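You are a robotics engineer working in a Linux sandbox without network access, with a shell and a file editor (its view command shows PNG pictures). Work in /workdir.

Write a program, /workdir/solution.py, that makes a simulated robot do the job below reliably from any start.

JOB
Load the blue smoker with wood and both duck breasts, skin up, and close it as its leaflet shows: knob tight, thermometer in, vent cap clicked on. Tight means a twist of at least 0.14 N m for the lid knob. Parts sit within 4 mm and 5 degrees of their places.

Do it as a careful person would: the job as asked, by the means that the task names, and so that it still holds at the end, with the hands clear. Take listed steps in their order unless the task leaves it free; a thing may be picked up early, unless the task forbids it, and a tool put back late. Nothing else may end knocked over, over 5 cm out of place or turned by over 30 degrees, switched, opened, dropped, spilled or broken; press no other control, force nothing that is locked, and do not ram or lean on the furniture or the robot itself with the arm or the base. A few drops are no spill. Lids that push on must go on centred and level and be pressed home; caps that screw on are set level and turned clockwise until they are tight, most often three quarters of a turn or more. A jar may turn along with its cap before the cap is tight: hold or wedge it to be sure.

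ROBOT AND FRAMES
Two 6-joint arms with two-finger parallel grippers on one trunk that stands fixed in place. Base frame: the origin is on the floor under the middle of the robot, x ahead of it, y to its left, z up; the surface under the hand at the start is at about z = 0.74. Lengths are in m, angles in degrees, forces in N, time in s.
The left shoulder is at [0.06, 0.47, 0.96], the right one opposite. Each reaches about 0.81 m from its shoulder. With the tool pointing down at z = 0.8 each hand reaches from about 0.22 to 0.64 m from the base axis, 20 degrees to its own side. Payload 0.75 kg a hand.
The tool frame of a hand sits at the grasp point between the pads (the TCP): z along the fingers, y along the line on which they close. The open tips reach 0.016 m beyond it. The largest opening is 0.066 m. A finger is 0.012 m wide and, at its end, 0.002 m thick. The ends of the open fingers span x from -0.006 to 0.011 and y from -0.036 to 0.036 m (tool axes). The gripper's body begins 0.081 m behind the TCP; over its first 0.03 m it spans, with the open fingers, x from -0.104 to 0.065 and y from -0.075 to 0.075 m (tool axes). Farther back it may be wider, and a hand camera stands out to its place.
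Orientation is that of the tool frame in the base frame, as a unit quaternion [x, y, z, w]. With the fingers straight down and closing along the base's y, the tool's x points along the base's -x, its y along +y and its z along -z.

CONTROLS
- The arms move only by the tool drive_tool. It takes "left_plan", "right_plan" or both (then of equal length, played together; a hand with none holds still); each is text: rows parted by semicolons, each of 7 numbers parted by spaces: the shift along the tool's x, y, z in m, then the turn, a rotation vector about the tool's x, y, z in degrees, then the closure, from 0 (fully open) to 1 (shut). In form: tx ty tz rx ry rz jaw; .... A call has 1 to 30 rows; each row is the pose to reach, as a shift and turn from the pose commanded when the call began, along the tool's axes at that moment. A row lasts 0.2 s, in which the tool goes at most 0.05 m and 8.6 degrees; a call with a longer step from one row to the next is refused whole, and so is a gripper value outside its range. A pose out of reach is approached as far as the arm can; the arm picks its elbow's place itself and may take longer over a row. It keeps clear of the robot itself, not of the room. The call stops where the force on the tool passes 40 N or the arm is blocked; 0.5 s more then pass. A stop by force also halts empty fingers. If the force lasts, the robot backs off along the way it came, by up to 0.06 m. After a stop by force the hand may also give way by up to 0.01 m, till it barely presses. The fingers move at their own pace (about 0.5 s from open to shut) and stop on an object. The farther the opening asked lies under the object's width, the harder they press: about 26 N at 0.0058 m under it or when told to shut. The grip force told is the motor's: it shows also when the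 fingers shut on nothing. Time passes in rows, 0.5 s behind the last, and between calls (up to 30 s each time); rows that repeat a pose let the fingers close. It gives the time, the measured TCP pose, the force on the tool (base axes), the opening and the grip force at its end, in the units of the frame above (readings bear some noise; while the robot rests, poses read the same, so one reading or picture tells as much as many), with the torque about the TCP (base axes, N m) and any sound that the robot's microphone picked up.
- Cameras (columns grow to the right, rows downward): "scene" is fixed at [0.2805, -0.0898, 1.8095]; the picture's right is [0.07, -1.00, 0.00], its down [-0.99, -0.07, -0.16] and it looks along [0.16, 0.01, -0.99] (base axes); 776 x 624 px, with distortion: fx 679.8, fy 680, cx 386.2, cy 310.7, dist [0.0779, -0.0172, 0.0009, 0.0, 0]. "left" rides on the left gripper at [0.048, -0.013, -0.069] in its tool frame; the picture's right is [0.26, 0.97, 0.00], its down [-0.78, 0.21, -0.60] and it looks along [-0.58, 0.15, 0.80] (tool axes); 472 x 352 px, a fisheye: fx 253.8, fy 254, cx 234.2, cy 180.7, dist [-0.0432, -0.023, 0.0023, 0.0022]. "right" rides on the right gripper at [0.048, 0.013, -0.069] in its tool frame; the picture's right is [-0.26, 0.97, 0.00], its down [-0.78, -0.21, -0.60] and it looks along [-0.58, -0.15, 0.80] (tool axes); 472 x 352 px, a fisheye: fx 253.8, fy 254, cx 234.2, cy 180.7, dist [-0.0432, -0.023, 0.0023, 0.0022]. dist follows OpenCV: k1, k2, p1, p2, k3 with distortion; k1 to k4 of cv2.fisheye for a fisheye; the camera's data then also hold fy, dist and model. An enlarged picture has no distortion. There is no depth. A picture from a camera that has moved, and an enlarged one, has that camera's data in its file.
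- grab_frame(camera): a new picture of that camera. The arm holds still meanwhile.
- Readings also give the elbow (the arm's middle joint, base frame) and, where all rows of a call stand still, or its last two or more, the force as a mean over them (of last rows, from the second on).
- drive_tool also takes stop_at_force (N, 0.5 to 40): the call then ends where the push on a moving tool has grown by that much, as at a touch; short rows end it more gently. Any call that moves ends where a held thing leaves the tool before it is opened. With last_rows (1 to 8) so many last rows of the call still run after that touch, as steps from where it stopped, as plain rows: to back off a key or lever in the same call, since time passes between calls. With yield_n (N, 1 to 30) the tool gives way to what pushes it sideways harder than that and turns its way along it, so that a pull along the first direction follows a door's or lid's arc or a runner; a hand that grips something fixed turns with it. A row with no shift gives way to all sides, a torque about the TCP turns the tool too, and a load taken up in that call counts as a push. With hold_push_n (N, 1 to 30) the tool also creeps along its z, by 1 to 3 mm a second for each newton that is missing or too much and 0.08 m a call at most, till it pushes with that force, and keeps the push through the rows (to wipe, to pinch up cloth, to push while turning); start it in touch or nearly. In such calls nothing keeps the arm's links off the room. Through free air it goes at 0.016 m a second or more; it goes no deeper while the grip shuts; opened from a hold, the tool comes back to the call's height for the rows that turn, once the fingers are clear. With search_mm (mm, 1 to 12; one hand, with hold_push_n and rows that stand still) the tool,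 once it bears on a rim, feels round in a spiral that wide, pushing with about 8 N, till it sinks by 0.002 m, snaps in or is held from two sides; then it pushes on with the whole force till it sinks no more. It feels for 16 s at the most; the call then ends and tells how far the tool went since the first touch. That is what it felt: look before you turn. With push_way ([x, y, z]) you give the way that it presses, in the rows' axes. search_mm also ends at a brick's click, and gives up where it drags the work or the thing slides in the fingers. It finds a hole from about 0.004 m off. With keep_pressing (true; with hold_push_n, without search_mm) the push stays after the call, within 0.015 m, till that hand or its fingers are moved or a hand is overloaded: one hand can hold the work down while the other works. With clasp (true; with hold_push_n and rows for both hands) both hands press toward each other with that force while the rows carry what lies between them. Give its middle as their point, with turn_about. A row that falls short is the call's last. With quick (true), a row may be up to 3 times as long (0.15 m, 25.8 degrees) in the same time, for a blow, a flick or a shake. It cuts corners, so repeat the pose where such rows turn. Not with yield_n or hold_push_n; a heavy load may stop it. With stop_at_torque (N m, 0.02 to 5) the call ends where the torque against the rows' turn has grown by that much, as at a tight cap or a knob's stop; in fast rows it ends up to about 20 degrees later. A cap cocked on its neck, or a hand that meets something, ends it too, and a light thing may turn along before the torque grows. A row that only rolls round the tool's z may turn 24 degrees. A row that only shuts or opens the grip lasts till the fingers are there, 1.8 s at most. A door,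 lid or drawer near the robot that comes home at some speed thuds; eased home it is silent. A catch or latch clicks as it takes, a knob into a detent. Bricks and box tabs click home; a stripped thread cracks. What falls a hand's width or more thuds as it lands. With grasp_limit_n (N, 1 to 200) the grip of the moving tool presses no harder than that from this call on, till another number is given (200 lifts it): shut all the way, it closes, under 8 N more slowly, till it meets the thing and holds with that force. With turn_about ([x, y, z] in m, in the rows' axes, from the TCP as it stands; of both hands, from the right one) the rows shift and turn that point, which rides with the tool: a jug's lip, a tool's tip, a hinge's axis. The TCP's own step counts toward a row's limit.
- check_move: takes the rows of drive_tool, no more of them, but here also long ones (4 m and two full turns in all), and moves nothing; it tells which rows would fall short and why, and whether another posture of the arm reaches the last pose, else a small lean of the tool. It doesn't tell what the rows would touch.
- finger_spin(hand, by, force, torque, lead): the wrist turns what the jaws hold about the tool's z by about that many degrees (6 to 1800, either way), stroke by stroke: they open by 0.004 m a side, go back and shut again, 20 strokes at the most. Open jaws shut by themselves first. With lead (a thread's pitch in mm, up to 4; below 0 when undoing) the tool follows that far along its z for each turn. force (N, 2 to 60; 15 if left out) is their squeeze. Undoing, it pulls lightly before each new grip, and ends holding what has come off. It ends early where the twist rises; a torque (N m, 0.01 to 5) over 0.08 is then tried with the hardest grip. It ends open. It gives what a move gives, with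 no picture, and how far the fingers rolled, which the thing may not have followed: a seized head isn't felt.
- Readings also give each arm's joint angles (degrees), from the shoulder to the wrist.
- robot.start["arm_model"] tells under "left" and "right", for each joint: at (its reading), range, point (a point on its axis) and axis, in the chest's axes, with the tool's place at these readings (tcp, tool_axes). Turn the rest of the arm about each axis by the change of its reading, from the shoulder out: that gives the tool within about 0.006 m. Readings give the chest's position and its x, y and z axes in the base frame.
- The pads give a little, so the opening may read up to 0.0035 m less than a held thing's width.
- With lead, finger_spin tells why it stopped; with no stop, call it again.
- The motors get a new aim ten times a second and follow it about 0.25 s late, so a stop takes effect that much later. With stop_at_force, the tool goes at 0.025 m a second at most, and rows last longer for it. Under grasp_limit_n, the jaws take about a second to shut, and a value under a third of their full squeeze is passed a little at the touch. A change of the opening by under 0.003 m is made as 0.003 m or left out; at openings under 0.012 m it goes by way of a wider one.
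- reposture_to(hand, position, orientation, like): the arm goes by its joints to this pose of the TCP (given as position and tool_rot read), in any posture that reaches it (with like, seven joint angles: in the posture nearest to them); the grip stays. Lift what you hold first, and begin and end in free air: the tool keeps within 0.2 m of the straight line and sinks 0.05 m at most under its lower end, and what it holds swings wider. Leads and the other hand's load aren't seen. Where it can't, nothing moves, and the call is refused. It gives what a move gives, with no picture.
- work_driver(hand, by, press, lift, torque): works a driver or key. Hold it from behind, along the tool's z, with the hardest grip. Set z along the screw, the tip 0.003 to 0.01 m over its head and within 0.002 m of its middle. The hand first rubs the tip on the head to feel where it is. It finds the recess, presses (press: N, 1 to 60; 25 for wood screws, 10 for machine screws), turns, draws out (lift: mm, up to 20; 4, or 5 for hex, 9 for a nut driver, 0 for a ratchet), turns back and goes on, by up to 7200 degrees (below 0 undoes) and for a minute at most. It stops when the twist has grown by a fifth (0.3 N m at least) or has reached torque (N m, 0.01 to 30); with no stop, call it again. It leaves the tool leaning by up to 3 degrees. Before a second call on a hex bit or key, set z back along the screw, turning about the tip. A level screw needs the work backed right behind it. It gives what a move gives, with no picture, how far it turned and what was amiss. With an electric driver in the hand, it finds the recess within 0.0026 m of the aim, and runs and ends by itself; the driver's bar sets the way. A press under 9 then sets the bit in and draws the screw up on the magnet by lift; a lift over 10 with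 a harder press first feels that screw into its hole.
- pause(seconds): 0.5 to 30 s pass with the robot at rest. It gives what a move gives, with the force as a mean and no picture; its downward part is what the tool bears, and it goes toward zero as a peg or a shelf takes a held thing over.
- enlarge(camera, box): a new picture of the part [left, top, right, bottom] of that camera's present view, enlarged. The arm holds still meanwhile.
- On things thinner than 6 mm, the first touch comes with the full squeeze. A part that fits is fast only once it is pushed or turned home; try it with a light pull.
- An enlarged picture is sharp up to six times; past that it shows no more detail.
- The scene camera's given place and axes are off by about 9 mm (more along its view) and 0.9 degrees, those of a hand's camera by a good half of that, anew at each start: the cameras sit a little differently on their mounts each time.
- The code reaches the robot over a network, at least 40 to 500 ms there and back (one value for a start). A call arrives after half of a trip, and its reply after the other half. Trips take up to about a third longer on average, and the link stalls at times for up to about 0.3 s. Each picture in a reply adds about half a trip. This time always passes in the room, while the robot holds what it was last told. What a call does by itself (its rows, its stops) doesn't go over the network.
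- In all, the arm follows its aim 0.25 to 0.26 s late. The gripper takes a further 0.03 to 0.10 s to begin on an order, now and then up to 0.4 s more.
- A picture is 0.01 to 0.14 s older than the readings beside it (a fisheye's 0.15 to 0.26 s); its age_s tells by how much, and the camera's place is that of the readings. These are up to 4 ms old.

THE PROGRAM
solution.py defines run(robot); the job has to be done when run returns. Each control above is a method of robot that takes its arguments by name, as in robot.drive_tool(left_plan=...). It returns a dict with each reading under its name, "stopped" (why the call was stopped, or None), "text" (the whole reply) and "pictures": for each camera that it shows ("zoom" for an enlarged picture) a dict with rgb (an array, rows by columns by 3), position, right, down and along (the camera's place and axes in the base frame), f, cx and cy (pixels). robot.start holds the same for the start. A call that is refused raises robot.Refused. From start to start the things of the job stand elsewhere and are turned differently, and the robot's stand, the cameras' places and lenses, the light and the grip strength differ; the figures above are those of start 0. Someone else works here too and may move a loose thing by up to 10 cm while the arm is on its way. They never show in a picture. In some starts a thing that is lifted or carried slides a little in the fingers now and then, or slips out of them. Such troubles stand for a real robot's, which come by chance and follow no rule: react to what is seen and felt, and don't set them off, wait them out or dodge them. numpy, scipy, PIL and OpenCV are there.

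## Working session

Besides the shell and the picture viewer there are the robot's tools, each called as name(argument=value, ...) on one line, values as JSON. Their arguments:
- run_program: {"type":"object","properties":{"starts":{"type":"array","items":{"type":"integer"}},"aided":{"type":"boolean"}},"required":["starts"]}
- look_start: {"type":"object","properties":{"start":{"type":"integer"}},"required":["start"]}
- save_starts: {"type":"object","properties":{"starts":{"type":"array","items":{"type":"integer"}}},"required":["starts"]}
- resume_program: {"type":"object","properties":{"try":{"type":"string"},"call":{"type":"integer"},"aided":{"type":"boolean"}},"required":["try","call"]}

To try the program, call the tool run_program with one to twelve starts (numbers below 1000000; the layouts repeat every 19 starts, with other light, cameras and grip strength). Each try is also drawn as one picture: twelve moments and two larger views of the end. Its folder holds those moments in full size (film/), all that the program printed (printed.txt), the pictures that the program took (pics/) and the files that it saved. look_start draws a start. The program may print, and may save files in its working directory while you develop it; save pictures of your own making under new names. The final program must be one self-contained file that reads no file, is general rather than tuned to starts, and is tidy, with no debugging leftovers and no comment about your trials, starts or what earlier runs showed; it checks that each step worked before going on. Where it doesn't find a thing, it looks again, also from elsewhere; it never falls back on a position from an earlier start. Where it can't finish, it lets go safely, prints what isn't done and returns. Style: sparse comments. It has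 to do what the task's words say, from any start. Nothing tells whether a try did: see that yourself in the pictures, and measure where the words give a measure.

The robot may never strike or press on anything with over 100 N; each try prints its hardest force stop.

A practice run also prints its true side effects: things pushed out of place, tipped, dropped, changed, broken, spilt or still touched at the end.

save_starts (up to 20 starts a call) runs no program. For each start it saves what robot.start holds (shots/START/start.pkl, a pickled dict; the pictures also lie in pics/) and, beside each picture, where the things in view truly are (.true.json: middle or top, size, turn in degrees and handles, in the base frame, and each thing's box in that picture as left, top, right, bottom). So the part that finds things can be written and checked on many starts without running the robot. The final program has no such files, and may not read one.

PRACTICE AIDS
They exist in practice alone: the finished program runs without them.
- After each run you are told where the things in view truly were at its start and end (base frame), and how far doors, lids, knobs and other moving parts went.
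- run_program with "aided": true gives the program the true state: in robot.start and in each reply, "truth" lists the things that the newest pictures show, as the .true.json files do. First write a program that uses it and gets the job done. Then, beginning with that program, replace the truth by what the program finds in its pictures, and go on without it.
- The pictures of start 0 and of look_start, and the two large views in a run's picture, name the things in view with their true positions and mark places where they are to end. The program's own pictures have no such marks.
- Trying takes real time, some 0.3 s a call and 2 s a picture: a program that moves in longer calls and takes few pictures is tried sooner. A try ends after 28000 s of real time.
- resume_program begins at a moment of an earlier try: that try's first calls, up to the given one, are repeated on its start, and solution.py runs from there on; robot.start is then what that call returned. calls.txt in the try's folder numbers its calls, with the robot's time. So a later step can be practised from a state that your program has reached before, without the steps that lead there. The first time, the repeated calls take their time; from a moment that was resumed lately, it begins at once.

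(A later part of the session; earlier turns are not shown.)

```bash
cd /workdir; cat src/k_job.py src/z_run.py
```

```text
# ---------------------------------------------------------------- making room

TURNS = {"block": (0, 180), "guard": (0, 180), "grid": (0, 180), "knob": range(0, 360, 45), "cap": range(0, 360, 45)}
RIGHTING = 74  # as far as a hand can tip over next to the table


def seats(slot, base, near=None):
    """The poses that fill a slot of a bearer at base, or only the one nearest to a pose."""
    sort, _, y, z = slot
    poses = [base @ flat(0, y, yaw, z) for yaw in TURNS.get(sort, (0,))]
    return poses if near is None else [min(poses, key=lambda T: norm(between(near, T)))]


def postures(thing, spot):
    """Ways to set a thing down on a spot, as an extra cost and poses; a tipped thing is turned toward upright."""
    T = thing.place()
    if not is_tipped(T):
        return [(0, [spot])]

    def turned(turns):
        return [thing.kind.lying(rz(yaw) @ R @ T[:3, :3], *spot[:3, 3]) for R in turns for yaw in range(0, 360, 30)]

    if tilt_of(T) > 150:
        return [(0, turned([turn(RIGHTING * T[:3, :3] @ rz(a)[:, 0]) for a in range(0, 360, 45)]))]
    righted = turn(min(RIGHTING, tilt_of(T)) * unit(np.cross(T[:3, 2], EZ)))
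    return [(0, turned([righted]))] * (thing.sort != "thermometer") + [(10, turned([np.eye(3)]))]


class Bench(Hands):
    """The pan is too heavy to lift and too far off to load, so it is slid nearer through a cleared lane."""

    bench = home = None

    def choose_bench(self):
        pan = self.things["pan"].place()
        board, grid = (apply(thing.place(), thing.kind.wire)[:, 1] for thing in map(self.things.get, ("board", "grid")))
        start = pan[1, 3]
        y = min(np.clip(grid.max() + 86, 0, 25), board.min() - 84)
        if y - 45 < start < y + 7 and start > -130:
            y = start
        self.bench = flat(298, y, -90)

    def lane(self):
        (x, start), y = self.things["pan"].place()[:2, 3], self.bench[1, 3]
        return Body([box((x - 112, x + 112), (min(y - 80, start), max(y + 76, start + 1)), (TABLE, TABLE + 62)),
                     box((182, max(x, 415)), (y - 80, y + 76), (TABLE, TABLE + 62))]), np.eye(4)

    def delivery(self, thing, spot, layout):
        """What it will cost to bring a thing, or what it bears, from a spot into the smoker."""
        cost, smoker = 0, [(PLATFORM, np.eye(4)), (KINDS["pan"], self.bench)]
        for part in self.things.values():
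            slots = [slot for slot in SLOTS if slot[0] == part.sort]
            if slots and part.rides(thing):
                base = raised(self.bench, 55 * (slots[0][1] == "lid"))
                plan = plan_move(self.arms, part.sort, spot @ inv(thing.place()) @ part.place(),
                                 seats(slots[0], base)[:3], layout + smoker, smoker)
                cost += plan[0] if plan else np.inf
        return cost

    def spots(self, thing, layout, rather_not=()):
        """Free spots on the table near the robot with what they cost, the best first."""
        here, found = thing.place(), []
        yaws = {"guard": (0, -90, 90, 180), "stand": (-90,), "grid": (-90, 90)}.get(thing.sort, (yaw_of(here),))
        for x, y, yaw in itertools.product(range(215, 440, 15), range(-500, 460, 15), yaws):
            spot = flat(x, y, yaw)
            outline = apply(spot, thing.kind.wire)
            cost = norm((spot - here)[:2, 3]) / 100 + abs(wrap(yaw - yaw_of(here))) / 90
            if outline[:, 0].min() > 200 and self.is_bare(outline):
                gap = min(body.gap_to(apply(inv(T), outline), 40) for body, T in layout)
                if gap > (8 if thing.sort == "guard" else 13):
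                    cost += sum(3 * (body.gap_to(apply(inv(T), outline), 40) < 22) for body, T in rather_not)
                    found.append((cost + ((40 - gap) / 14) ** 2, spot))
        return sorted(found, key=lambda item: item[0])

    def hurdle(self, thing, spot, layout):
        """How high a thing has to be lifted on the straight way to a spot."""
        here = thing.place()
        foot = thing.kind.middle + patch(0, 0, 0, *thing.kind.size[:2] / 2 + 8)
        ends = [apply(T, foot) for T in (here, spot)]
        way = np.linspace(*ends, int(norm(spot[:2, 3] - here[:2, 3]) / 12) + 2)[1:].reshape(-1, 3)
        return max(0, heights(way[way[:, 0] > 185], layout).max() - thing.kind.lowest(here))

    def plan_aside(self, thing, keep_free, movable=(), reserve=False):
        """The best plan to set a thing aside so that it can be fetched later, or None."""
        layout, best, limit = self.layout(thing, *movable), None, 40
        loose = [(other.kind, other.place()) for other in movable
                 if clearance(other.kind, other.place(), keep_free) > 12]
        spots = self.spots(thing, layout + keep_free, loose)
        for cost, spot in spots[:120:8] if is_tipped(thing.place()) else spots:
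            if cost < limit:
                cost += self.hurdle(thing, spot, layout) / 4
            for extra, goals in postures(thing, spot):
                if cost + extra < limit and clearance(thing.kind, spot, layout + keep_free) > 8:
                    plan = plan_move(self.arms, thing.sort, None if reserve else thing.place(), goals, layout, layout,
                                     limit - cost - extra)
                    total = cost + extra + plan[0] + self.delivery(thing, spot, layout) if plan else np.inf
                    if total < limit:
                        best, limit = plan, total - 1.5
        return best

    def clear_lane(self):
        """Takes the next thing out of the pan's way; tells whether there was one."""
        pan, guard, grid = (self.things[name] for name in ("pan", "guard", "grid"))
        small = [thing for thing in self.known() if not thing.parent and not thing.slot
                 and thing.kind.size.max() < (120 if thing.place()[2, 3] < TABLE + 4 else 100)]
        keep_free = [self.lane()]
        in_lane = [thing for thing in small + [grid, guard] if not thing.parent
                   and clearance(thing.kind, thing.place(), keep_free) < (-3 if thing is grid else 10)]
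        if guard in in_lane:
            plan = self.plan_aside(guard, keep_free, small, True)
            if plan:
                keep_free.append((guard.kind, plan[3]))
        for thing in small + in_lane:
            if thing in in_lane or clearance(thing.kind, thing.place(), keep_free) < 10:
                plan = self.plan_aside(thing, keep_free[:1] if thing is guard else keep_free)
                if thing is guard and thing.place()[0, 3] > 500 and (not plan or plan[0] > 9):
                    self.drag(thing, BAR_ENDS, nudge(thing.place(), np.r_[-130, np.zeros(5)]))
                elif plan:
                    self.set_aside(thing, plan)
                else:
                    raise Trouble(f"there is no room for the {thing.sort}")
                return True
        for thing in small:
            if not is_tipped(thing.place()) and self.delivery(thing, thing.place(), self.layout(thing, pan)) == np.inf:
                plan = self.plan_aside(thing, keep_free)
                if plan:
                    self.set_aside(thing, plan)
                    return True
        return False

    def fetch_pan(self):
        """Does the next step of bringing the pan to where the hands can load it; tells whether there was one."""
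        pan = self.things["pan"]
        (x, y), far = pan.place()[:2, 3], pan.place()[0, 3] > 450
        if far or self.bench is None:
            self.choose_bench()
        goal = self.bench
        if x < goal[0, 3] + 20 and abs(y - goal[1, 3]) < 25 and abs(wrap(yaw_of(pan.place()) + 90)) < 15:
            return False
        if not self.clear_lane():
            if abs(y - goal[1, 3]) > (7 if far else 20):
                board, slant = self.things["board"], 0.15 * abs(y - goal[1, 3])
                nearest = min(x, apply(board.place(), board.kind.wire)[:, 0].max() + 118) if far else goal[0, 3]
                self.drag(pan, LONG_WALLS, flat(np.clip(nearest, x - slant, x + slant), goal[1, 3], -90))
            else:
                self.drag(pan, SHORT_WALLS[52 if self.things["grid"].slot else 42], goal)
        return True

    def stand_is_home(self, shift, spin):
        miss = between(self.things["stand"].place(), self.home)
        return norm(miss[:2]) < shift and abs(miss[5]) < spin

    def return_stand(self):
        """Carries the stand round the smoker toward where it stood, or shoves it the last bit that no grip allows."""
        stand, pan = self.things["stand"], self.things["pan"]
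        here, layout, home = stand.place(), self.layout(stand), self.home
        yaw = yaw_of(home) + np.clip(wrap(yaw_of(pan.place()) - yaw_of(home), 180), -22, 22)
        shifts = itertools.product(range(-60, 120, 4), range(-160, 161, 20))
        for shift in sorted(shifts, key=lambda shift: np.hypot(shift[0], 3 * shift[1])):
            spot = flat(*home[:2, 3] + shift, yaw)
            way = between(here, spot)
            if clearance(stand.kind, spot, layout) < 2 or norm(way) < 10:
                continue
            if -75 < way[0] < -8 and abs(way[1]) < 11 and abs(way[5]) < 12:
                return self.shove(stand, BEHIND, spot)
            if stand.kind.gap(spot, pan.kind, pan.place(), 50) > 47:
                plan = plan_move(self.arms, "stand", here, [spot], layout, layout, 8)
                if plan:
                    side = pan.place()[1, 3] + np.clip(here[1, 3] - pan.place()[1, 3], -140, 140)
                    return self.set_aside(stand, plan, [(T[0, 3], side) for T in (here, spot)])
        raise Trouble("no hand can bring the stand back")

    def move_aside(self, things):
        for thing in things:
            plan = self.plan_aside(thing, [])
            if plan:
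                return self.set_aside(thing, plan)
        raise Trouble(f"no hand can bring the {things[0].sort}")

    def free_hand(self, arm):
        """Puts down what a hand still holds: where it was, on a free spot or else right below."""
        thing = arm.held
        if thing:
            with suppress(Trouble):
                self.grip(arm, thing)
                self.put(arm, *thing.origin)
        if arm.held:
            with suppress(Trouble):
                self.grip(arm, thing)
                layout = self.layout(thing)
                for _, spot in self.spots(thing, layout):
                    T = spot @ arm.hold.T
                    if strain(arm, T) + crowding(T, arm.hold.release, thing.kind, spot, layout) < 6:
                        self.put(arm, None, spot)
                        break
        if arm.held:
            with suppress(Trouble):
                while arm.width > arm.hold.least and arm.creep(raised(arm.place(), -8), learn=False)[2] > -5:
                    pass
            self.mislay(thing)
            arm.held = None
        if arm.jaw == 1:
            arm.open(max(arm.width + 7, arm.hold.release))


# ---------------------------------------------------------------- the job

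class Job(Bench):
    tight = snapped = False
    latest, returns = None, 0

    def open_slots(self):
        return [slot for slot in SLOTS if all(thing.slot != slot for thing in self.things.values())]

    def strays(self):
        """The things that lie in or on the smoker but not in their places."""
        pan = self.things["pan"]
        return [thing for thing in self.known() if not thing.slot and thing is not pan
                and (abs(apply(inv(pan.place()) @ thing.place(), thing.kind.middle)) < pan.kind.high + 200 * EZ).all()]

    def load(self, slot):
        """Brings the part that is easiest to fetch into a slot, or first to where a hand can fetch it."""
        bearer = self.things[slot[1]]
        strays, plans = self.strays(), []
        parts = [thing for thing in strays or self.known() if thing.sort == slot[0] and not thing.slot]
        if strays:
            parts = sorted(parts, key=lambda thing: norm((thing.place() - seats(slot, bearer.place())[0])[:2, 3]))[:1]
        for thing in parts:
            goals = seats(slot, bearer.place(), thing.place() if thing.parent is bearer else None)
            if is_tipped(thing.place()):
                goals = [goals[0] @ pose(R=rz(a)) for a in range(0, 360, 30) if thing.sort == "thermometer"]
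            layout, ribs = self.layout(thing), (RIBS, self.things["pan"].place())
            plan = plan_move(self.arms, thing.sort, thing.place(), goals, layout + [ribs], layout)
            if plan:
                plans.append((plan, thing))
        if not parts and not strays:
            for thing in self.things.values():
                thing.sought = False
            raise Trouble(f"the {slot[0]} is nowhere to be seen")
        if not plans:
            stand = self.things["stand"]
            return self.move_aside([stand if thing.rides(stand) else thing for thing in parts or strays])
        (_, arm, hold, goal), thing = min(plans, key=lambda item: item[0][0])
        goal = inv(bearer.place()) @ goal
        self.grasp(arm, thing, hold)
        self.put(arm, bearer, goal)
        thing.slot, thing.tries, self.latest = slot, thing.tries + 1, thing.sort
        if thing.sort == "lid":  # it hides the pan, so it stands for the whole smoker from here on
            thing.rest(None, TABLE + slot[3], 1, 0.5)
            thing.kind = CLOSED
            bearer.attach(thing, flat(0, 0, 0, -slot[3]), [0.7, 0.7, 0.2, 0.1, 0.1, 0.4])

    def inspect(self):
        """Measures the parts last put in; one that is off its place has to be put in again."""
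        root = self.things[self.things["pan"].blocks[-1]]
        parts = [thing for thing in self.known() if thing.sort == self.latest and thing.slot and thing is not root]
        shot = self.zoom(apply(root.place(), root.kind.wire), 25)
        self.belief.blur(root.name, [1.5, 1.5, 0, 0, 0, 0.7])
        self.locate(shot, self.scene_camera, ["scene"], root, 0.3)
        for thing in parts:
            self.belief.blur(thing.name, [2, 2, 0, 0, 0, 1.5])
            seen = self.locate(shot, self.scene_camera, ["scene"], thing, 0.4)
            T = self.belief[thing.name]
            shift, spin = np.hypot(T[0, 3], T[1, 3] - thing.slot[2]), abs(wrap(yaw_of(T), 180)) * (thing.sort not in ROUND)
            trace("INSPECT", thing.name, round(seen, 2), T[:3, 3], round(shift, 1), round(spin, 1)); audit(self, thing, thing.parent)  # DEV
            if not seen or shift > min(3.6, 2.3 + 0.3 * thing.tries) or spin > min(4.5, 2.9 + 0.4 * thing.tries):
                print(f"The {thing.sort} is {shift:.1f} mm and {spin:.1f} degrees off its place.")
                thing.slot = None
                if not seen:
                    thing.lose()
        keep(shot)  # DEV

    def tighten(self):
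        """Runs the knob down in long strokes, then turns it on in small steps until the twist is enough."""
        knob = self.things["knob"]
        knob.attach(knob.parent, flat(0, 0, 0, 42), [0.3, 0.3, 1.5, 0.2, 0.2, 1])
        arm, hold = plan_touch(self.arms, knob, HOLDS["knob"], self.layout(knob))
        self.enclose(arm, knob, hold)
        for _ in range(9):
            arm.roll(-150 - arm.q[5], 20)
            self.grip(arm, knob)
            if not arm.roll(280, 10, stop_at_torque=0.1):
                trace("STROKE stop", arm.q[5], arm.twist())  # DEV
                for _ in range(15):
                    arm.roll(1.5, 2)
                    trace("  twist", round(arm.q[5], 1), round(arm.twist(), 2))  # DEV
                    if arm.twist() > 0.3:
                        self.tight = True
                        break
            arm.open(hold.opening)
            if self.tight:
                knob.rest(knob.parent, 40, 0.3, 1)
                return self.rise(arm, 930)
        raise Trouble("the knob does not get tight")

    def snap(self):
        """Presses the cap home with the shut fingers."""
        cap = self.things["cap"]
        arm, hold = plan_touch(self.arms, cap, CAP_TOP, self.layout(cap))
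        aim = self.approach(arm, cap, hold)
        arm.shut(200)
        arm.go(aim(5), 8)
        arm.settle(aim(5))
        arm.creep(aim(), learn=False)
        arm.clicked = False
        for force in (10, 16, 23, 30):
            arm.press(force)
            self.snapped = arm.clicked
            if self.snapped:
                cap.rest(cap.parent, 40, 0.3, 1)
                return self.rise(arm, 930)
        raise Trouble("the cap does not click on")

    def step(self):
        """Looks at the table and does what is next; tells whether there was anything to do."""
        self.survey()
        if self.things["stand"].origin is None:
            self.home = self.things["stand"].place()
        if self.latest:
            self.inspect()
        slots = self.open_slots()
        save_state(self, slots[:1])  # DEV
        if not self.things["lid"].slot and self.fetch_pan():
            return True
        if self.things["knob"].slot and not self.tight:
            self.tighten()
        elif self.things["cap"].slot and not self.snapped:
            self.snap()
        elif slots:
            self.load(slots[0])
        elif self.returns < 5 and not self.stand_is_home(45, 27):
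            self.returns += 1
            self.return_stand()
        else:
            return False
        return True

    def left_to_do(self):
        return ([f"put in the {slot[0]}" for slot in self.open_slots()]
                + ["tighten the knob"] * (not self.tight) + ["click the cap on"] * (not self.snapped)
                + ["put the stand back"] * (self.home is not None and not self.stand_is_home(50, 30)))


def do_job(job):
    troubles = (Trouble, job.robot.Refused)
    failures = 0
    for _ in range(80):
        try:
            if not job.step():
                break
            failures = 0
        except troubles as trouble:
            print(f"Setback: {trouble}.")
            trace("!!!", trouble)  # DEV
            failures += 1
            for arm in job.arms:
                if arm.hold and not arm.parked:
                    arm.hold.cost += 1.5
                with suppress(*troubles):
                    job.free_hand(arm)
            if failures > 5:
                break
    with suppress(*troubles):
        job.park_arms()
    print("Not done: " + ", ".join(job.left_to_do()) + "." if job.left_to_do() else "The smoker is loaded and closed.")


def run(robot):
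    do_job(Job(robot))
```

```bash
cd /workdir; cat src/i_hands.py src/e_arm.py
```

```text
# ---------------------------------------------------------------- handling

WEIGHTS = {"pan": 12, "lid": 4.6, "guard": 1.8, "duck": 1.6, "stand": 1.3, "grid": 0.7}  # N
GRIPS = {"duck": 5, "cap": 3}  # N; anything else takes the full grip
DEPTHS = {"guard": 17, "grid": 15.5, "lid": 7, "knob": 8, "cap": 10.5, "thermometer": 34}  # from first touch to seat
UNGUIDED, PEGS = ("block", "guard", "duck"), ("knob", "thermometer")


class Hands(Survey):
    """Taking, carrying, sliding and setting down."""

    def confirm(self, arm, thing):
        self.belief.blur(thing.name, [0.4, 0.4, 0, 0, 0, 0.4])
        if not self.look(arm, thing)[thing]:
            thing.misses += 1
            raise Trouble(f"the {thing.sort} is not where it was")

    def approach(self, arm, thing, hold):
        """Brings the open hand over a thing; returns what gives the tool pose at a height above the hold."""
        def aim(height=0.0):
            return raised(thing.place() @ hold.T, height)

        trace("GRASP", thing.name, arm.name, hold.note, thing.place()[:3, 3])  # DEV
        planned, arm.hold = thing.place(), hold
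        arm.jump(arm.over(aim(), max(915, aim(90)[2, 3])))
        arm.open()
        self.look(arm)
        arm.jaw = 1 - hold.opening / OPEN
        for height in (55, 22):
            arm.go(aim(height))
            self.confirm(arm, thing)
            if norm(between(planned, thing.place())[:3 if thing.sort in ROUND else 6]) > 20:
                raise Trouble(f"the {thing.sort} stands otherwise than planned")
        return aim

    def enclose(self, arm, thing, hold):
        aim = self.approach(arm, thing, hold)
        arm.go(aim(7), 8)
        arm.settle(aim(7), 1.0)
        if arm.creep(aim())[2] < -4.5:
            for other in HOLDS.get(thing.sort, []):
                other.cost += abs(other.T[:3, 1] @ hold.T[:3, 1])
            raise Trouble(f"the fingers meet something beside the {thing.sort}")
        arm.settle(aim())
        self.look(arm, thing); audit(self, thing, None); trace("  grasp miss", between(aim(), arm.place()))  # DEV

    def grip(self, arm, thing):
        most = arm.hold.width + (7 if thing.sort == "pan" else 3)
        arm.shut(GRIPS.get(thing.sort, 200))
        if arm.width > most and thing.sort in GRIPS:  # a light grip stalls if the fingertips rub on something
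            arm.creep(raised(arm.place(), 2.5))
            arm.shut(GRIPS[thing.sort])
        if not arm.hold.least < arm.width < most:
            raise Trouble(f"the fingers closed to {arm.width:.0f} mm on the {thing.sort}")

    def grasp(self, arm, thing, hold):
        self.enclose(arm, thing, hold)
        self.grip(arm, thing)
        thing.origin = thing.parent, self.belief[thing.name]
        relative = inv(arm.place()) @ thing.place()
        relative[1, 3] -= apply(relative, hold.point)[1]
        thing.attach(arm, relative, [1.2, 1, 1.2, 1.5, 2, 1.5])
        arm.held = thing

    def mislay(self, thing):
        """Notes that a thing has to be sought somewhere below where it was."""
        T = thing.place()
        floor = heights(apply(T, [thing.kind.middle]), self.layout(thing))[0]
        thing.attach(None, raised(T, floor - thing.kind.lowest(T)), [5] * 6)
        thing.lose()

    def let_go(self, arm, parent, z, shift=2.0, spin=2.0):
        thing, arm.held = arm.held, None
        if parent or tilt_of(thing.place()) < 10:
            thing.rest(parent, z, shift, spin)
        else:
            self.mislay(thing)
        arm.relax()
        arm.open(arm.hold.release)
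        arm.go(raised(arm.place(), 50), 12)
        if thing.found:
            self.look(arm, thing)
            audit(self, thing, thing.parent)  # DEV

    def check_load(self, arm, *things):
        """Looks at how the held thing sits, and at some other things."""
        thing = arm.held
        if arm.width < arm.hold.least:
            raise Trouble(f"the {thing.sort} slipped out")
        self.belief.blur(thing.name, [0.25, 0.1, 0.25, 0.3, 0.5, 0.2])
        shares = self.look(arm, *things)
        if things and thing.kind.size.max() > 100:
            audit(self, thing, things[0])  # DEV
            self.belief.blur(thing.name, [1.5, 1.5, 0.3, 0, 0, 0.8])
            for other, share in self.look_from_above(*things, thing).items():
                shares[other] += share
        for other in things:
            if not shares[other] and self.in_view(self.shot, other) > 0.3:
                other.misses += 1
                raise Trouble(f"the {other.sort} is not where it was")
        if things and not shares[thing] and not thing.unseen:  # after one fresh grip it is set in by feel
            thing.unseen = True
            raise Trouble(f"the {thing.sort} is not seen in the hand")
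        return shares[thing]

    def carry(self, arm, goal, margin):
        """Takes the held thing to a tool pose, as low as what stands on the way allows."""
        thing, start = arm.held, arm.place()
        layout, hand = self.layout(thing), hand_body(round(arm.width))

        def is_clear(tool):
            T = tool @ self.belief[thing.name]
            points = apply(T, thing.kind.wire)
            return (clearance(thing.kind, T, layout, margin) >= margin and clearance(hand, tool, layout, 14) >= 14
                    and (points[:, 2].min() > TABLE + 50 or self.room_at(points) > 15))

        for z in max(start[2, 3], goal[2, 3]) + np.arange(0, 150, 12):
            path = arm.path(at_height(start, z), at_height(goal, z))
            if path and all(is_clear(arm.place(q)) for q in path):
                if z > start[2, 3] + 2:
                    arm.go(at_height(start, z), 15)
                arm.go(at_height(goal, z), 20)
                if z > goal[2, 3] + 2:
                    arm.go(goal, 12)
                return
        raise Trouble(f"there is no way for the {thing.sort}")

    def hover(self, arm, aim, parent, height, via=()):
        """Lifts the held thing and brings it over its place, by way of some points as far as they are in reach."""
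        thing = arm.held
        arm.load = -WEIGHTS.get(thing.sort, 0) * EZ
        arm.go(raised(arm.place(), 22), 8)
        margin = 14 if self.check_load(arm) else 35
        for point in via:
            stop = nudge(aim(height), np.r_[point - (aim() @ self.belief[thing.name])[:2, 3], np.zeros(4)])
            if strain(arm, stop) < np.inf:
                self.carry(arm, stop, margin)
        self.carry(arm, aim(height), margin)
        if parent:
            self.belief.blur(parent.blocks[-1], [0.7, 0.7, 0, 0, 0, 0.3])
        for _ in range(3):
            self.check_load(arm, *[parent] * bool(parent))
            audit(self, thing, parent)  # DEV
            miss = between(arm.place(), aim(height))
            if norm(miss[:2]) < 2.5 and norm(miss[3:]) < 1.5:
                break
            arm.go(aim(height), 8)

    def line_up(self, arm, aim, parent, height):
        """Brings the held thing closely over its place."""
        foot = self.belief[arm.held.name][:3, 3]
        if norm((aim(height) - arm.place())[:3, 3]) > 5:
            arm.go(aim(height), 10)
        for _ in range(3):
            arm.settle(aim(height), point=foot)
            self.check_load(arm, parent)
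            audit(self, arm.held, parent)  # DEV
            if norm(between(arm.place() @ pose(foot), aim(height) @ pose(foot))[[0, 1, 5]]) < 0.9:
                break

    def lower(self, arm, aim, height, stir=0.0):
        """Sets the held thing down from a height above its place, feeling for it; tells how high it came to rest."""
        foot = self.belief[arm.held.name][:3, 3]
        if stir:
            arm.creep(aim(height - 3), foot, learn=False)
            height -= 11
            miss = arm.creep(aim(height), foot, stir, learn=False)
            trace("  stirred to", round(height, 1), "miss", miss)  # DEV
            if miss[2] < -4:
                return height - miss[2]
        for height in np.linspace(height, -2.5, int(height / 6) + 3)[1:]:
            miss = arm.creep(aim(height), foot, learn=False)
            trace("  lowered to", round(height, 1), "miss", miss)  # DEV
            if miss[2] < -4:
                break
        return height - miss[2]

    def seat(self, arm, aim, parent):
        """Lowers the held thing into its seat, feeling for the way in."""
        sort = arm.held.sort
        depth, peg = DEPTHS.get(sort, 0), sort in PEGS
        gap = depth + 4.5 + peg if depth else 7
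        for stir in (2, 3.5, 4.5):
            self.line_up(arm, aim, parent, gap)
            rest = self.lower(arm, aim, gap, stir * (sort not in PEGS + UNGUIDED))
            trace("REST", sort, rest)  # DEV
            if peg and rest > 3:
                arm.press(6, **{"search_mm": 4} if rest > depth - 5 - depth / 10 else {})
                rest = (arm.place() - aim())[2, 3]
                trace("REST after search", rest)  # DEV
            if sort in ("grid", "lid") and rest < 5.5:
                self.belief.blur(arm.held.name, [2] * 6)
                self.look(arm)
                trace("LEVEL", sort, round(rest, 1), turn_of(arm.held.place())[:2], round(tilt_of(arm.held.place()), 1)); audit(self, arm.held, parent)  # DEV
                if rest < 4.8 and tilt_of(arm.held.place()) < 90:
                    return
            elif rest < (9 if sort in UNGUIDED else max(4.2, depth / 2)):
                if sort in UNGUIDED:
                    self.line_up(arm, aim, parent, max(rest, 0) + 0.5)
                return
        raise Trouble(f"the {sort} does not go into its seat")

    def put(self, arm, parent, goal, via=()):
        """Carries the held thing to a pose on the table or on another thing and lets it go there."""
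        thing = arm.held

        def aim(above=0.0):
            return raised((parent.place() @ goal if parent else goal) @ inv(self.belief[thing.name]), above)

        miss = between(arm.place(), aim())
        if parent and thing.sort in UNGUIDED and norm(miss[:3]) < 9 and norm(miss[3:]) < 12:
            self.check_load(arm, parent)
            self.line_up(arm, aim, parent, 2)
        elif parent:
            self.hover(arm, aim, parent, max(parent.kind.size[2] + 15 - goal[2, 3], 20))
            self.seat(arm, aim, parent)
        else:
            self.hover(arm, aim, None, 22, via)
            self.lower(arm, aim, 22)
        self.let_go(arm, parent, goal[2, 3])

    def set_aside(self, thing, plan, via=()):
        _, arm, hold, goal = plan
        self.grasp(arm, thing, hold)
        self.put(arm, None, goal, via)

    def drag(self, thing, choices, goal):
        arm, hold, end = plan_drag(self.arms, thing, choices, goal, self.layout(thing))
        self.grasp(arm, thing, hold)
        aim = end @ inv(self.belief[thing.name])
        arm.load = unit(arm.place()[:3, 3] - aim[:3, 3]) * WEIGHTS[thing.sort]
        with suppress(Trouble):
            way = between(arm.place(), aim)
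            if norm(way[:2]) > 40:
                arm.go(nudge(aim, -way * 25 / norm(way[:2])), 10)
            arm.go(aim, 6)
        self.let_go(arm, None, TABLE, 5, 4)

    def shove(self, thing, choices, goal):
        """Slides a light thing with the fingers behind it."""
        choices = [hold for hold in choices if hold.point @ (inv(thing.place()) @ goal)[:3, 3] < 0]
        arm, hold, end = plan_drag(self.arms, thing, choices, goal, self.layout(thing))
        aim = self.approach(arm, thing, hold)
        arm.go(aim(), 6)
        arm.go(end @ hold.T, 4)
        thing.attach(None, end, [3, 3, 0.3, 0.2, 0.2, 5])
        arm.go(arm.over(arm.place(), TABLE + 120), 10)
        self.look(arm, thing)


# ---------------------------------------------------------------- arm control

# Reading minus command of each joint once it has moved up, or down, its range.
LAG = np.array([[-0.14, 0.12], [0.41, 3.35], [-0.1, 0.8], [-0.15, 0.15], [-0.22, 0.34], [-0.33, 0.28]])
GIVE = np.array([0.23, 0.24, 0.24, 0.5, 0.5, 0.5])  # degrees per N m
LEARNING = np.array([0.35, 0.7, 0.5, 0.3, 0.3, 0.3])
LIMITS = np.array([[-165, -95, 24, -165, 8, -172], [165, 65, 172, 165, 123, 172]])
DRIFT = [1, 1, 1, 0.25, 0.25, 0.25]
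OPEN = 66


class Stopped(Trouble):
    """A move ended early."""


class Arm:
    """One arm, with its friction and with the errors of its readings as parts of the belief."""

    def __init__(self, robot, belief, name):
        self.robot, self.belief, self.name = robot, belief, name
        self.side = side = 1 if name == "left" else -1
        self.signs = np.array([-side, 1, 1, -side, 1, -side])
        self.blocks = [(name, part) for part in ("zero", "flex", "tool", "drift")]
        belief.put(self.blocks[0], np.zeros(6), [1.2, 1.5, 1.5, 3, 2.5, 2.5])
        belief.put(self.blocks[1], np.zeros(6), [0.8] * 6)
        belief.put(self.blocks[2], np.eye(4), [2, 2, 3, 0.4, 0.4, 0.4])
        belief.put(self.blocks[3], np.zeros(6), DRIFT)
        self.mount = name, "mount"
        axes = np.c_[[0.256 * side, 0.9667, 0], [-0.7756, 0.2054 * side, -0.5969], [-0.577, 0.1528 * side, 0.8023]]
        belief.put(self.mount, pose([47.8, -12.6 * side, -70], turn(turn_of(axes))), [4, 4, 4, 0.35, 0.35, 0.35])
        self.q, self.held, self.hold, self.jaw, self.parked, self.synced = None, None, None, 0.0, False, False
        self.clicked = False
        self.way, self.extra, self.load = np.zeros(6, int), np.zeros((6, 2)), np.zeros(3)
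        self.read(robot.start)
        self.aim = self.q - self.lag(self.q)

    def read(self, reply):
        name = self.name
        T = pose(np.array(reply[name + "_position"]) * 1000, Rotation.from_quat(reply[name + "_tool_rot"]).as_matrix())
        q = np.delete(reply[name + "_joint angles"], 2) * self.signs
        J = jacobian(self.side, q)
        q = q + np.linalg.solve(J.T @ J + 1.3 * np.eye(6), J.T @ between(fk(self.side, q), T))
        if self.q is not None:
            self.belief.fade(self.blocks[3], np.exp(-norm((q - self.q) * [1, 1, 1, 0.6, 0.6, 0.4]) / 40), DRIFT)
        self.q, self.reply, self.width = q, reply, reply[name + "_gripper_width"] * 1000
        self.clicked |= bool(re.search("heard:.*(snap|click)", reply.get("text", "")))

    def twist(self):
        """The torque that resists a clockwise turn, in N m."""
        return -self.place()[:3, 2] @ self.reply[self.name + "_torque"]

    def place(self, q=None):
        """Where the tool truly is at these readings."""
        zero, flex, tool, drift = (self.belief[block] for block in self.blocks)
        q = self.q if q is None else q
        return nudge(fk(self.side, q + zero + flex * joint_loads(self.side, q)) @ tool, drift)

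    def camera(self):
        return self.place() @ self.belief[self.mount]

    def joints_for(self, T):
        zero, flex, tool, drift = (self.belief[block] for block in self.blocks)
        q = ik(self.side, nudge(T, -drift) @ inv(tool))
        if q is not None:
            q = q - zero - flex * joint_loads(self.side, q - zero)
            if ((q > LIMITS[0]) & (q < LIMITS[1])).all():
                return q
        return None

    def over(self, T, z):
        """The pose T at another height, drawn toward the shoulder as far as the reach demands."""
        back = unit(np.r_[[60, 470 * self.side] - T[:2, 3], np.zeros(4)])
        for pull in range(0, 150, 10):
            U = nudge(at_height(T, z), pull * back)
            q = self.joints_for(U)
            if q is not None and q[2] > 36:
                return U
        return at_height(T, z)

    def lag(self, q, way=None):
        way, scale = self.way if way is None else way, np.ones(6)
        scale[1:3] = np.maximum(0.2, joint_loads(self.side, q)[1:3])
        torque = np.degrees(self.load @ jacobian(self.side, q)[:3]) / 1000
        return LAG[range(6), way] * scale + self.extra[range(6), way] + GIVE * torque

    def path(self, A, B, step=25):
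        """Readings along a straight, eased move, turning whichever way the wrist allows."""
        yaw = yaw_of(B[:3, :3] @ A[:3, :3].T)
        rest, shift = turn_of(rz(-yaw) @ B[:3, :3] @ A[:3, :3].T), B[:3, 3] - A[:3, 3]
        for angle in (yaw, yaw - np.copysign(360, yaw)):
            count = int(1.5 * max(norm(shift), 3.5 * abs(angle), 3.5 * norm(rest)) / step) + 2
            t = np.linspace(0, 1, count + 1)
            path = [self.joints_for(pose(A[:3, 3] + s * shift, rz(s * angle) @ turn(s * rest) @ A[:3, :3]))
                    for s in t * t * (3 - 2 * t)]
            if all(q is not None for q in path) and abs(np.diff(path, axis=0)).max() < 25:
                return path[1:]
        return None

    def play(self, aims, **options):
        """Sends commanded joint angles as rows."""
        for first in range(0, len(aims), 30):
            origin, part = inv(fk(self.side, self.aim)), aims[first:first + 30]
            steps = [origin @ fk(self.side, q) for q in part]
            rows = "; ".join(" ".join(f"{v:.6f}" for v in (*D[:3, 3] / 1000, *turn_of(D), self.jaw)) for D in steps)
            self.read(self.robot.drive_tool(**{self.name + "_plan": rows}, **options))
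            self.aim, self.parked = part[-1], False
            trace("play", self.name, len(part), "dev", self.q - self.aim, "F", np.array(self.reply[self.name + "_contact_force"]), "w", round(self.width, 1), options, brief(self.reply))  # DEV
            if self.reply["stopped"] or "out of reach" in self.reply["text"]:
                self.lose_aim()
                raise Stopped(f"the {self.name} arm stopped: {self.reply['stopped'] or 'out of reach'}")

    def lose_aim(self):
        self.aim, self.synced = self.q - [0, 1.8, 0.3, 0, 0, 0], False

    def relax(self):
        """Takes the strain off the arm, so that it stays put when it lets go."""
        self.load, self.extra = np.zeros(3), np.zeros((6, 2))
        self.play(list(np.linspace(self.aim, self.q - (self.lag(self.q, 0) + self.lag(self.q, 1)) / 2, 4)[1:]))

    def follow(self, path, learn=True, **options):
        """Moves the readings along a path, commanding each joint ahead by its friction."""
        last, aims, asked = self.q, [self.aim], np.zeros(6, bool)
        for k, q in enumerate(path):
            way = self.way
            moves = abs((path[min(2, len(path) - 1)] if k < 2 else q) - last) > 0.04
            self.way = np.where(moves, (path[min(2, len(path) - 1)] if k < 2 else q) < last, way)
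            stages = [self.q, q] if k == 0 and (way != self.way).any() else [q]
            last, asked = np.where(moves & (k > 1), q, last), asked | moves
            for stage in stages:
                aim = np.where(asked, stage - self.lag(stage), aims[-1])
                step = between(fk(self.side, aims[-1]), fk(self.side, aim))
                aims += list(np.linspace(aims[-1], aim, int(max(norm(step[:3]) / 45, norm(step[3:]) / 8)) + 2)[1:])
        before = self.q  # DEV
        self.play(aims[1:] + aims[-1:], **options)
        pickle.dump((self.side, before, np.array(path), np.array(aims), self.q, self.way.copy(), asked, learn, self.held and self.held.sort), open("moves.pkl", "ab"))  # DEV
        if learn and self.synced:
            self.extra[range(6), self.way] += np.clip(self.q - path[-1], -1.5, 1.5) * asked * LEARNING
        elif learn:
            self.aim = self.aim + (self.q - path[-1]) * asked
        trace("  miss", between(self.place(path[-1]), self.place()), "q", self.q - path[-1], "way", self.way)  # DEV

    def go(self, T, step=25, **options):
        path = self.path(self.place(), T, step)
        if path is None:
            raise Trouble(f"the {self.name} arm cannot reach {T[:3, 3].round()}")
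        self.follow(path, **options)

    def joints_to_shift(self, point, miss, spared=()):
        """The change of the joints that shifts a point of the tool, sparing the shoulder and elbow, which stick."""
        weight, cost = np.array([1, 1, 0.5, 0.8, 0.8, 0.8]), np.array([0.5, 0.5, 1.0, 0.2, 0.2, 0.2])
        J, cost[list(spared)] = jacobian(self.side, self.q), 1e3
        J[:3] += np.radians(np.cross(J[3:].T, self.place()[:3, :3] @ point).T)
        J = J * weight[:, None]
        for _ in range(3):
            change = np.linalg.solve(J.T @ J + np.diag(cost ** 2), J.T @ (miss * weight))
            cost[abs(change) < [0.04, 0.12, 0.45, 0, 0, 0]] = 1e3
        return change

    def creep(self, T, point=TIP, stir=0.0, **options):
        """A short move of a point of the tool, which may circle on its way; returns how far it stays off."""
        miss = between(self.place() @ pose(point), T @ pose(point))
        count = 28 if stir else int(norm(miss[:3]) / 3) + 1
        t = np.linspace(0, 1, count + 1)[1:, None]
        path = self.q + t * self.joints_to_shift(point, miss)
        if stir:
            circle = [self.joints_to_shift(point, stir * axis, (1, 2)) for axis in np.eye(6)[:2]]
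            path += np.minimum(1, 8 * np.minimum(t, 1 - t)) * np.c_[np.cos(20 * t), np.sin(20 * t)] @ circle
        self.follow(list(path), **options)
        return between(self.place() @ pose(point), T @ pose(point))

    def press(self, force, **options):
        """Pushes straight down for a while."""
        rows = "; ".join([f"0 0 0 0 0 0 {self.jaw}"] * 12)
        self.read(self.robot.drive_tool(**{self.name + "_plan": rows}, hold_push_n=force,
                                        push_way=list(-self.place()[2, :3]), **options))
        trace("press", self.name, force, options, "at", self.place()[:3, 3], "F", np.array(self.reply[self.name + "_contact_force"]), brief(self.reply))  # DEV
        self.lose_aim()

    def roll(self, angle, step, **options):
        """Turns the last joint alone; tells whether it went all the way."""
        count = int(abs(angle) / step) + 1
        try:
            self.play([self.aim + np.eye(6)[5] * angle * (k + 1) / count for k in range(count)], **options)
        except Stopped:
            return False
        return True

    def settle(self, T, tolerance=0.5, point=TIP):
        miss = between(self.place() @ pose(point), T @ pose(point))
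        for _ in range(3):
            if norm(miss[:2]) < tolerance and abs(miss[2]) < 1 + tolerance and norm(miss[3:]) < 1.3:
                break
            miss = self.creep(T, point)

    def jump(self, T):
        """Goes through free air by the joints, which also sets the command anew."""
        q = self.joints_for(T)
        if q is None:
            raise Trouble(f"the {self.name} arm cannot reach {T[:3, 3].round()}")
        self.way, self.extra = (q < self.q) * 1, np.zeros((6, 2))
        aim = q - self.lag(q)
        goal = fk(self.side, aim)
        self.read(self.robot.reposture_to(hand=self.name, position=list(goal[:3, 3] / 1000),
                                          orientation=list(Rotation.from_matrix(goal[:3, :3]).as_quat()),
                                          like=list(np.insert(aim * self.signs, 2, 0))))
        self.aim, self.parked, self.synced = aim, False, True
        trace("jump", self.name, T[:3, 3], "q", q, "miss", self.q - q, brief(self.reply))  # DEV
        if self.reply["stopped"]:
            self.lose_aim()
            raise Stopped(f"the {self.name} arm stopped: {self.reply['stopped']}")

    def open(self, width=OPEN):
        self.jaw = 1 - min(width, OPEN) / OPEN
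        self.play([self.aim] * 3, grasp_limit_n=200)

    def shut(self, force):
        self.jaw = 1.0
        self.play([self.aim] * 5, grasp_limit_n=force)
```

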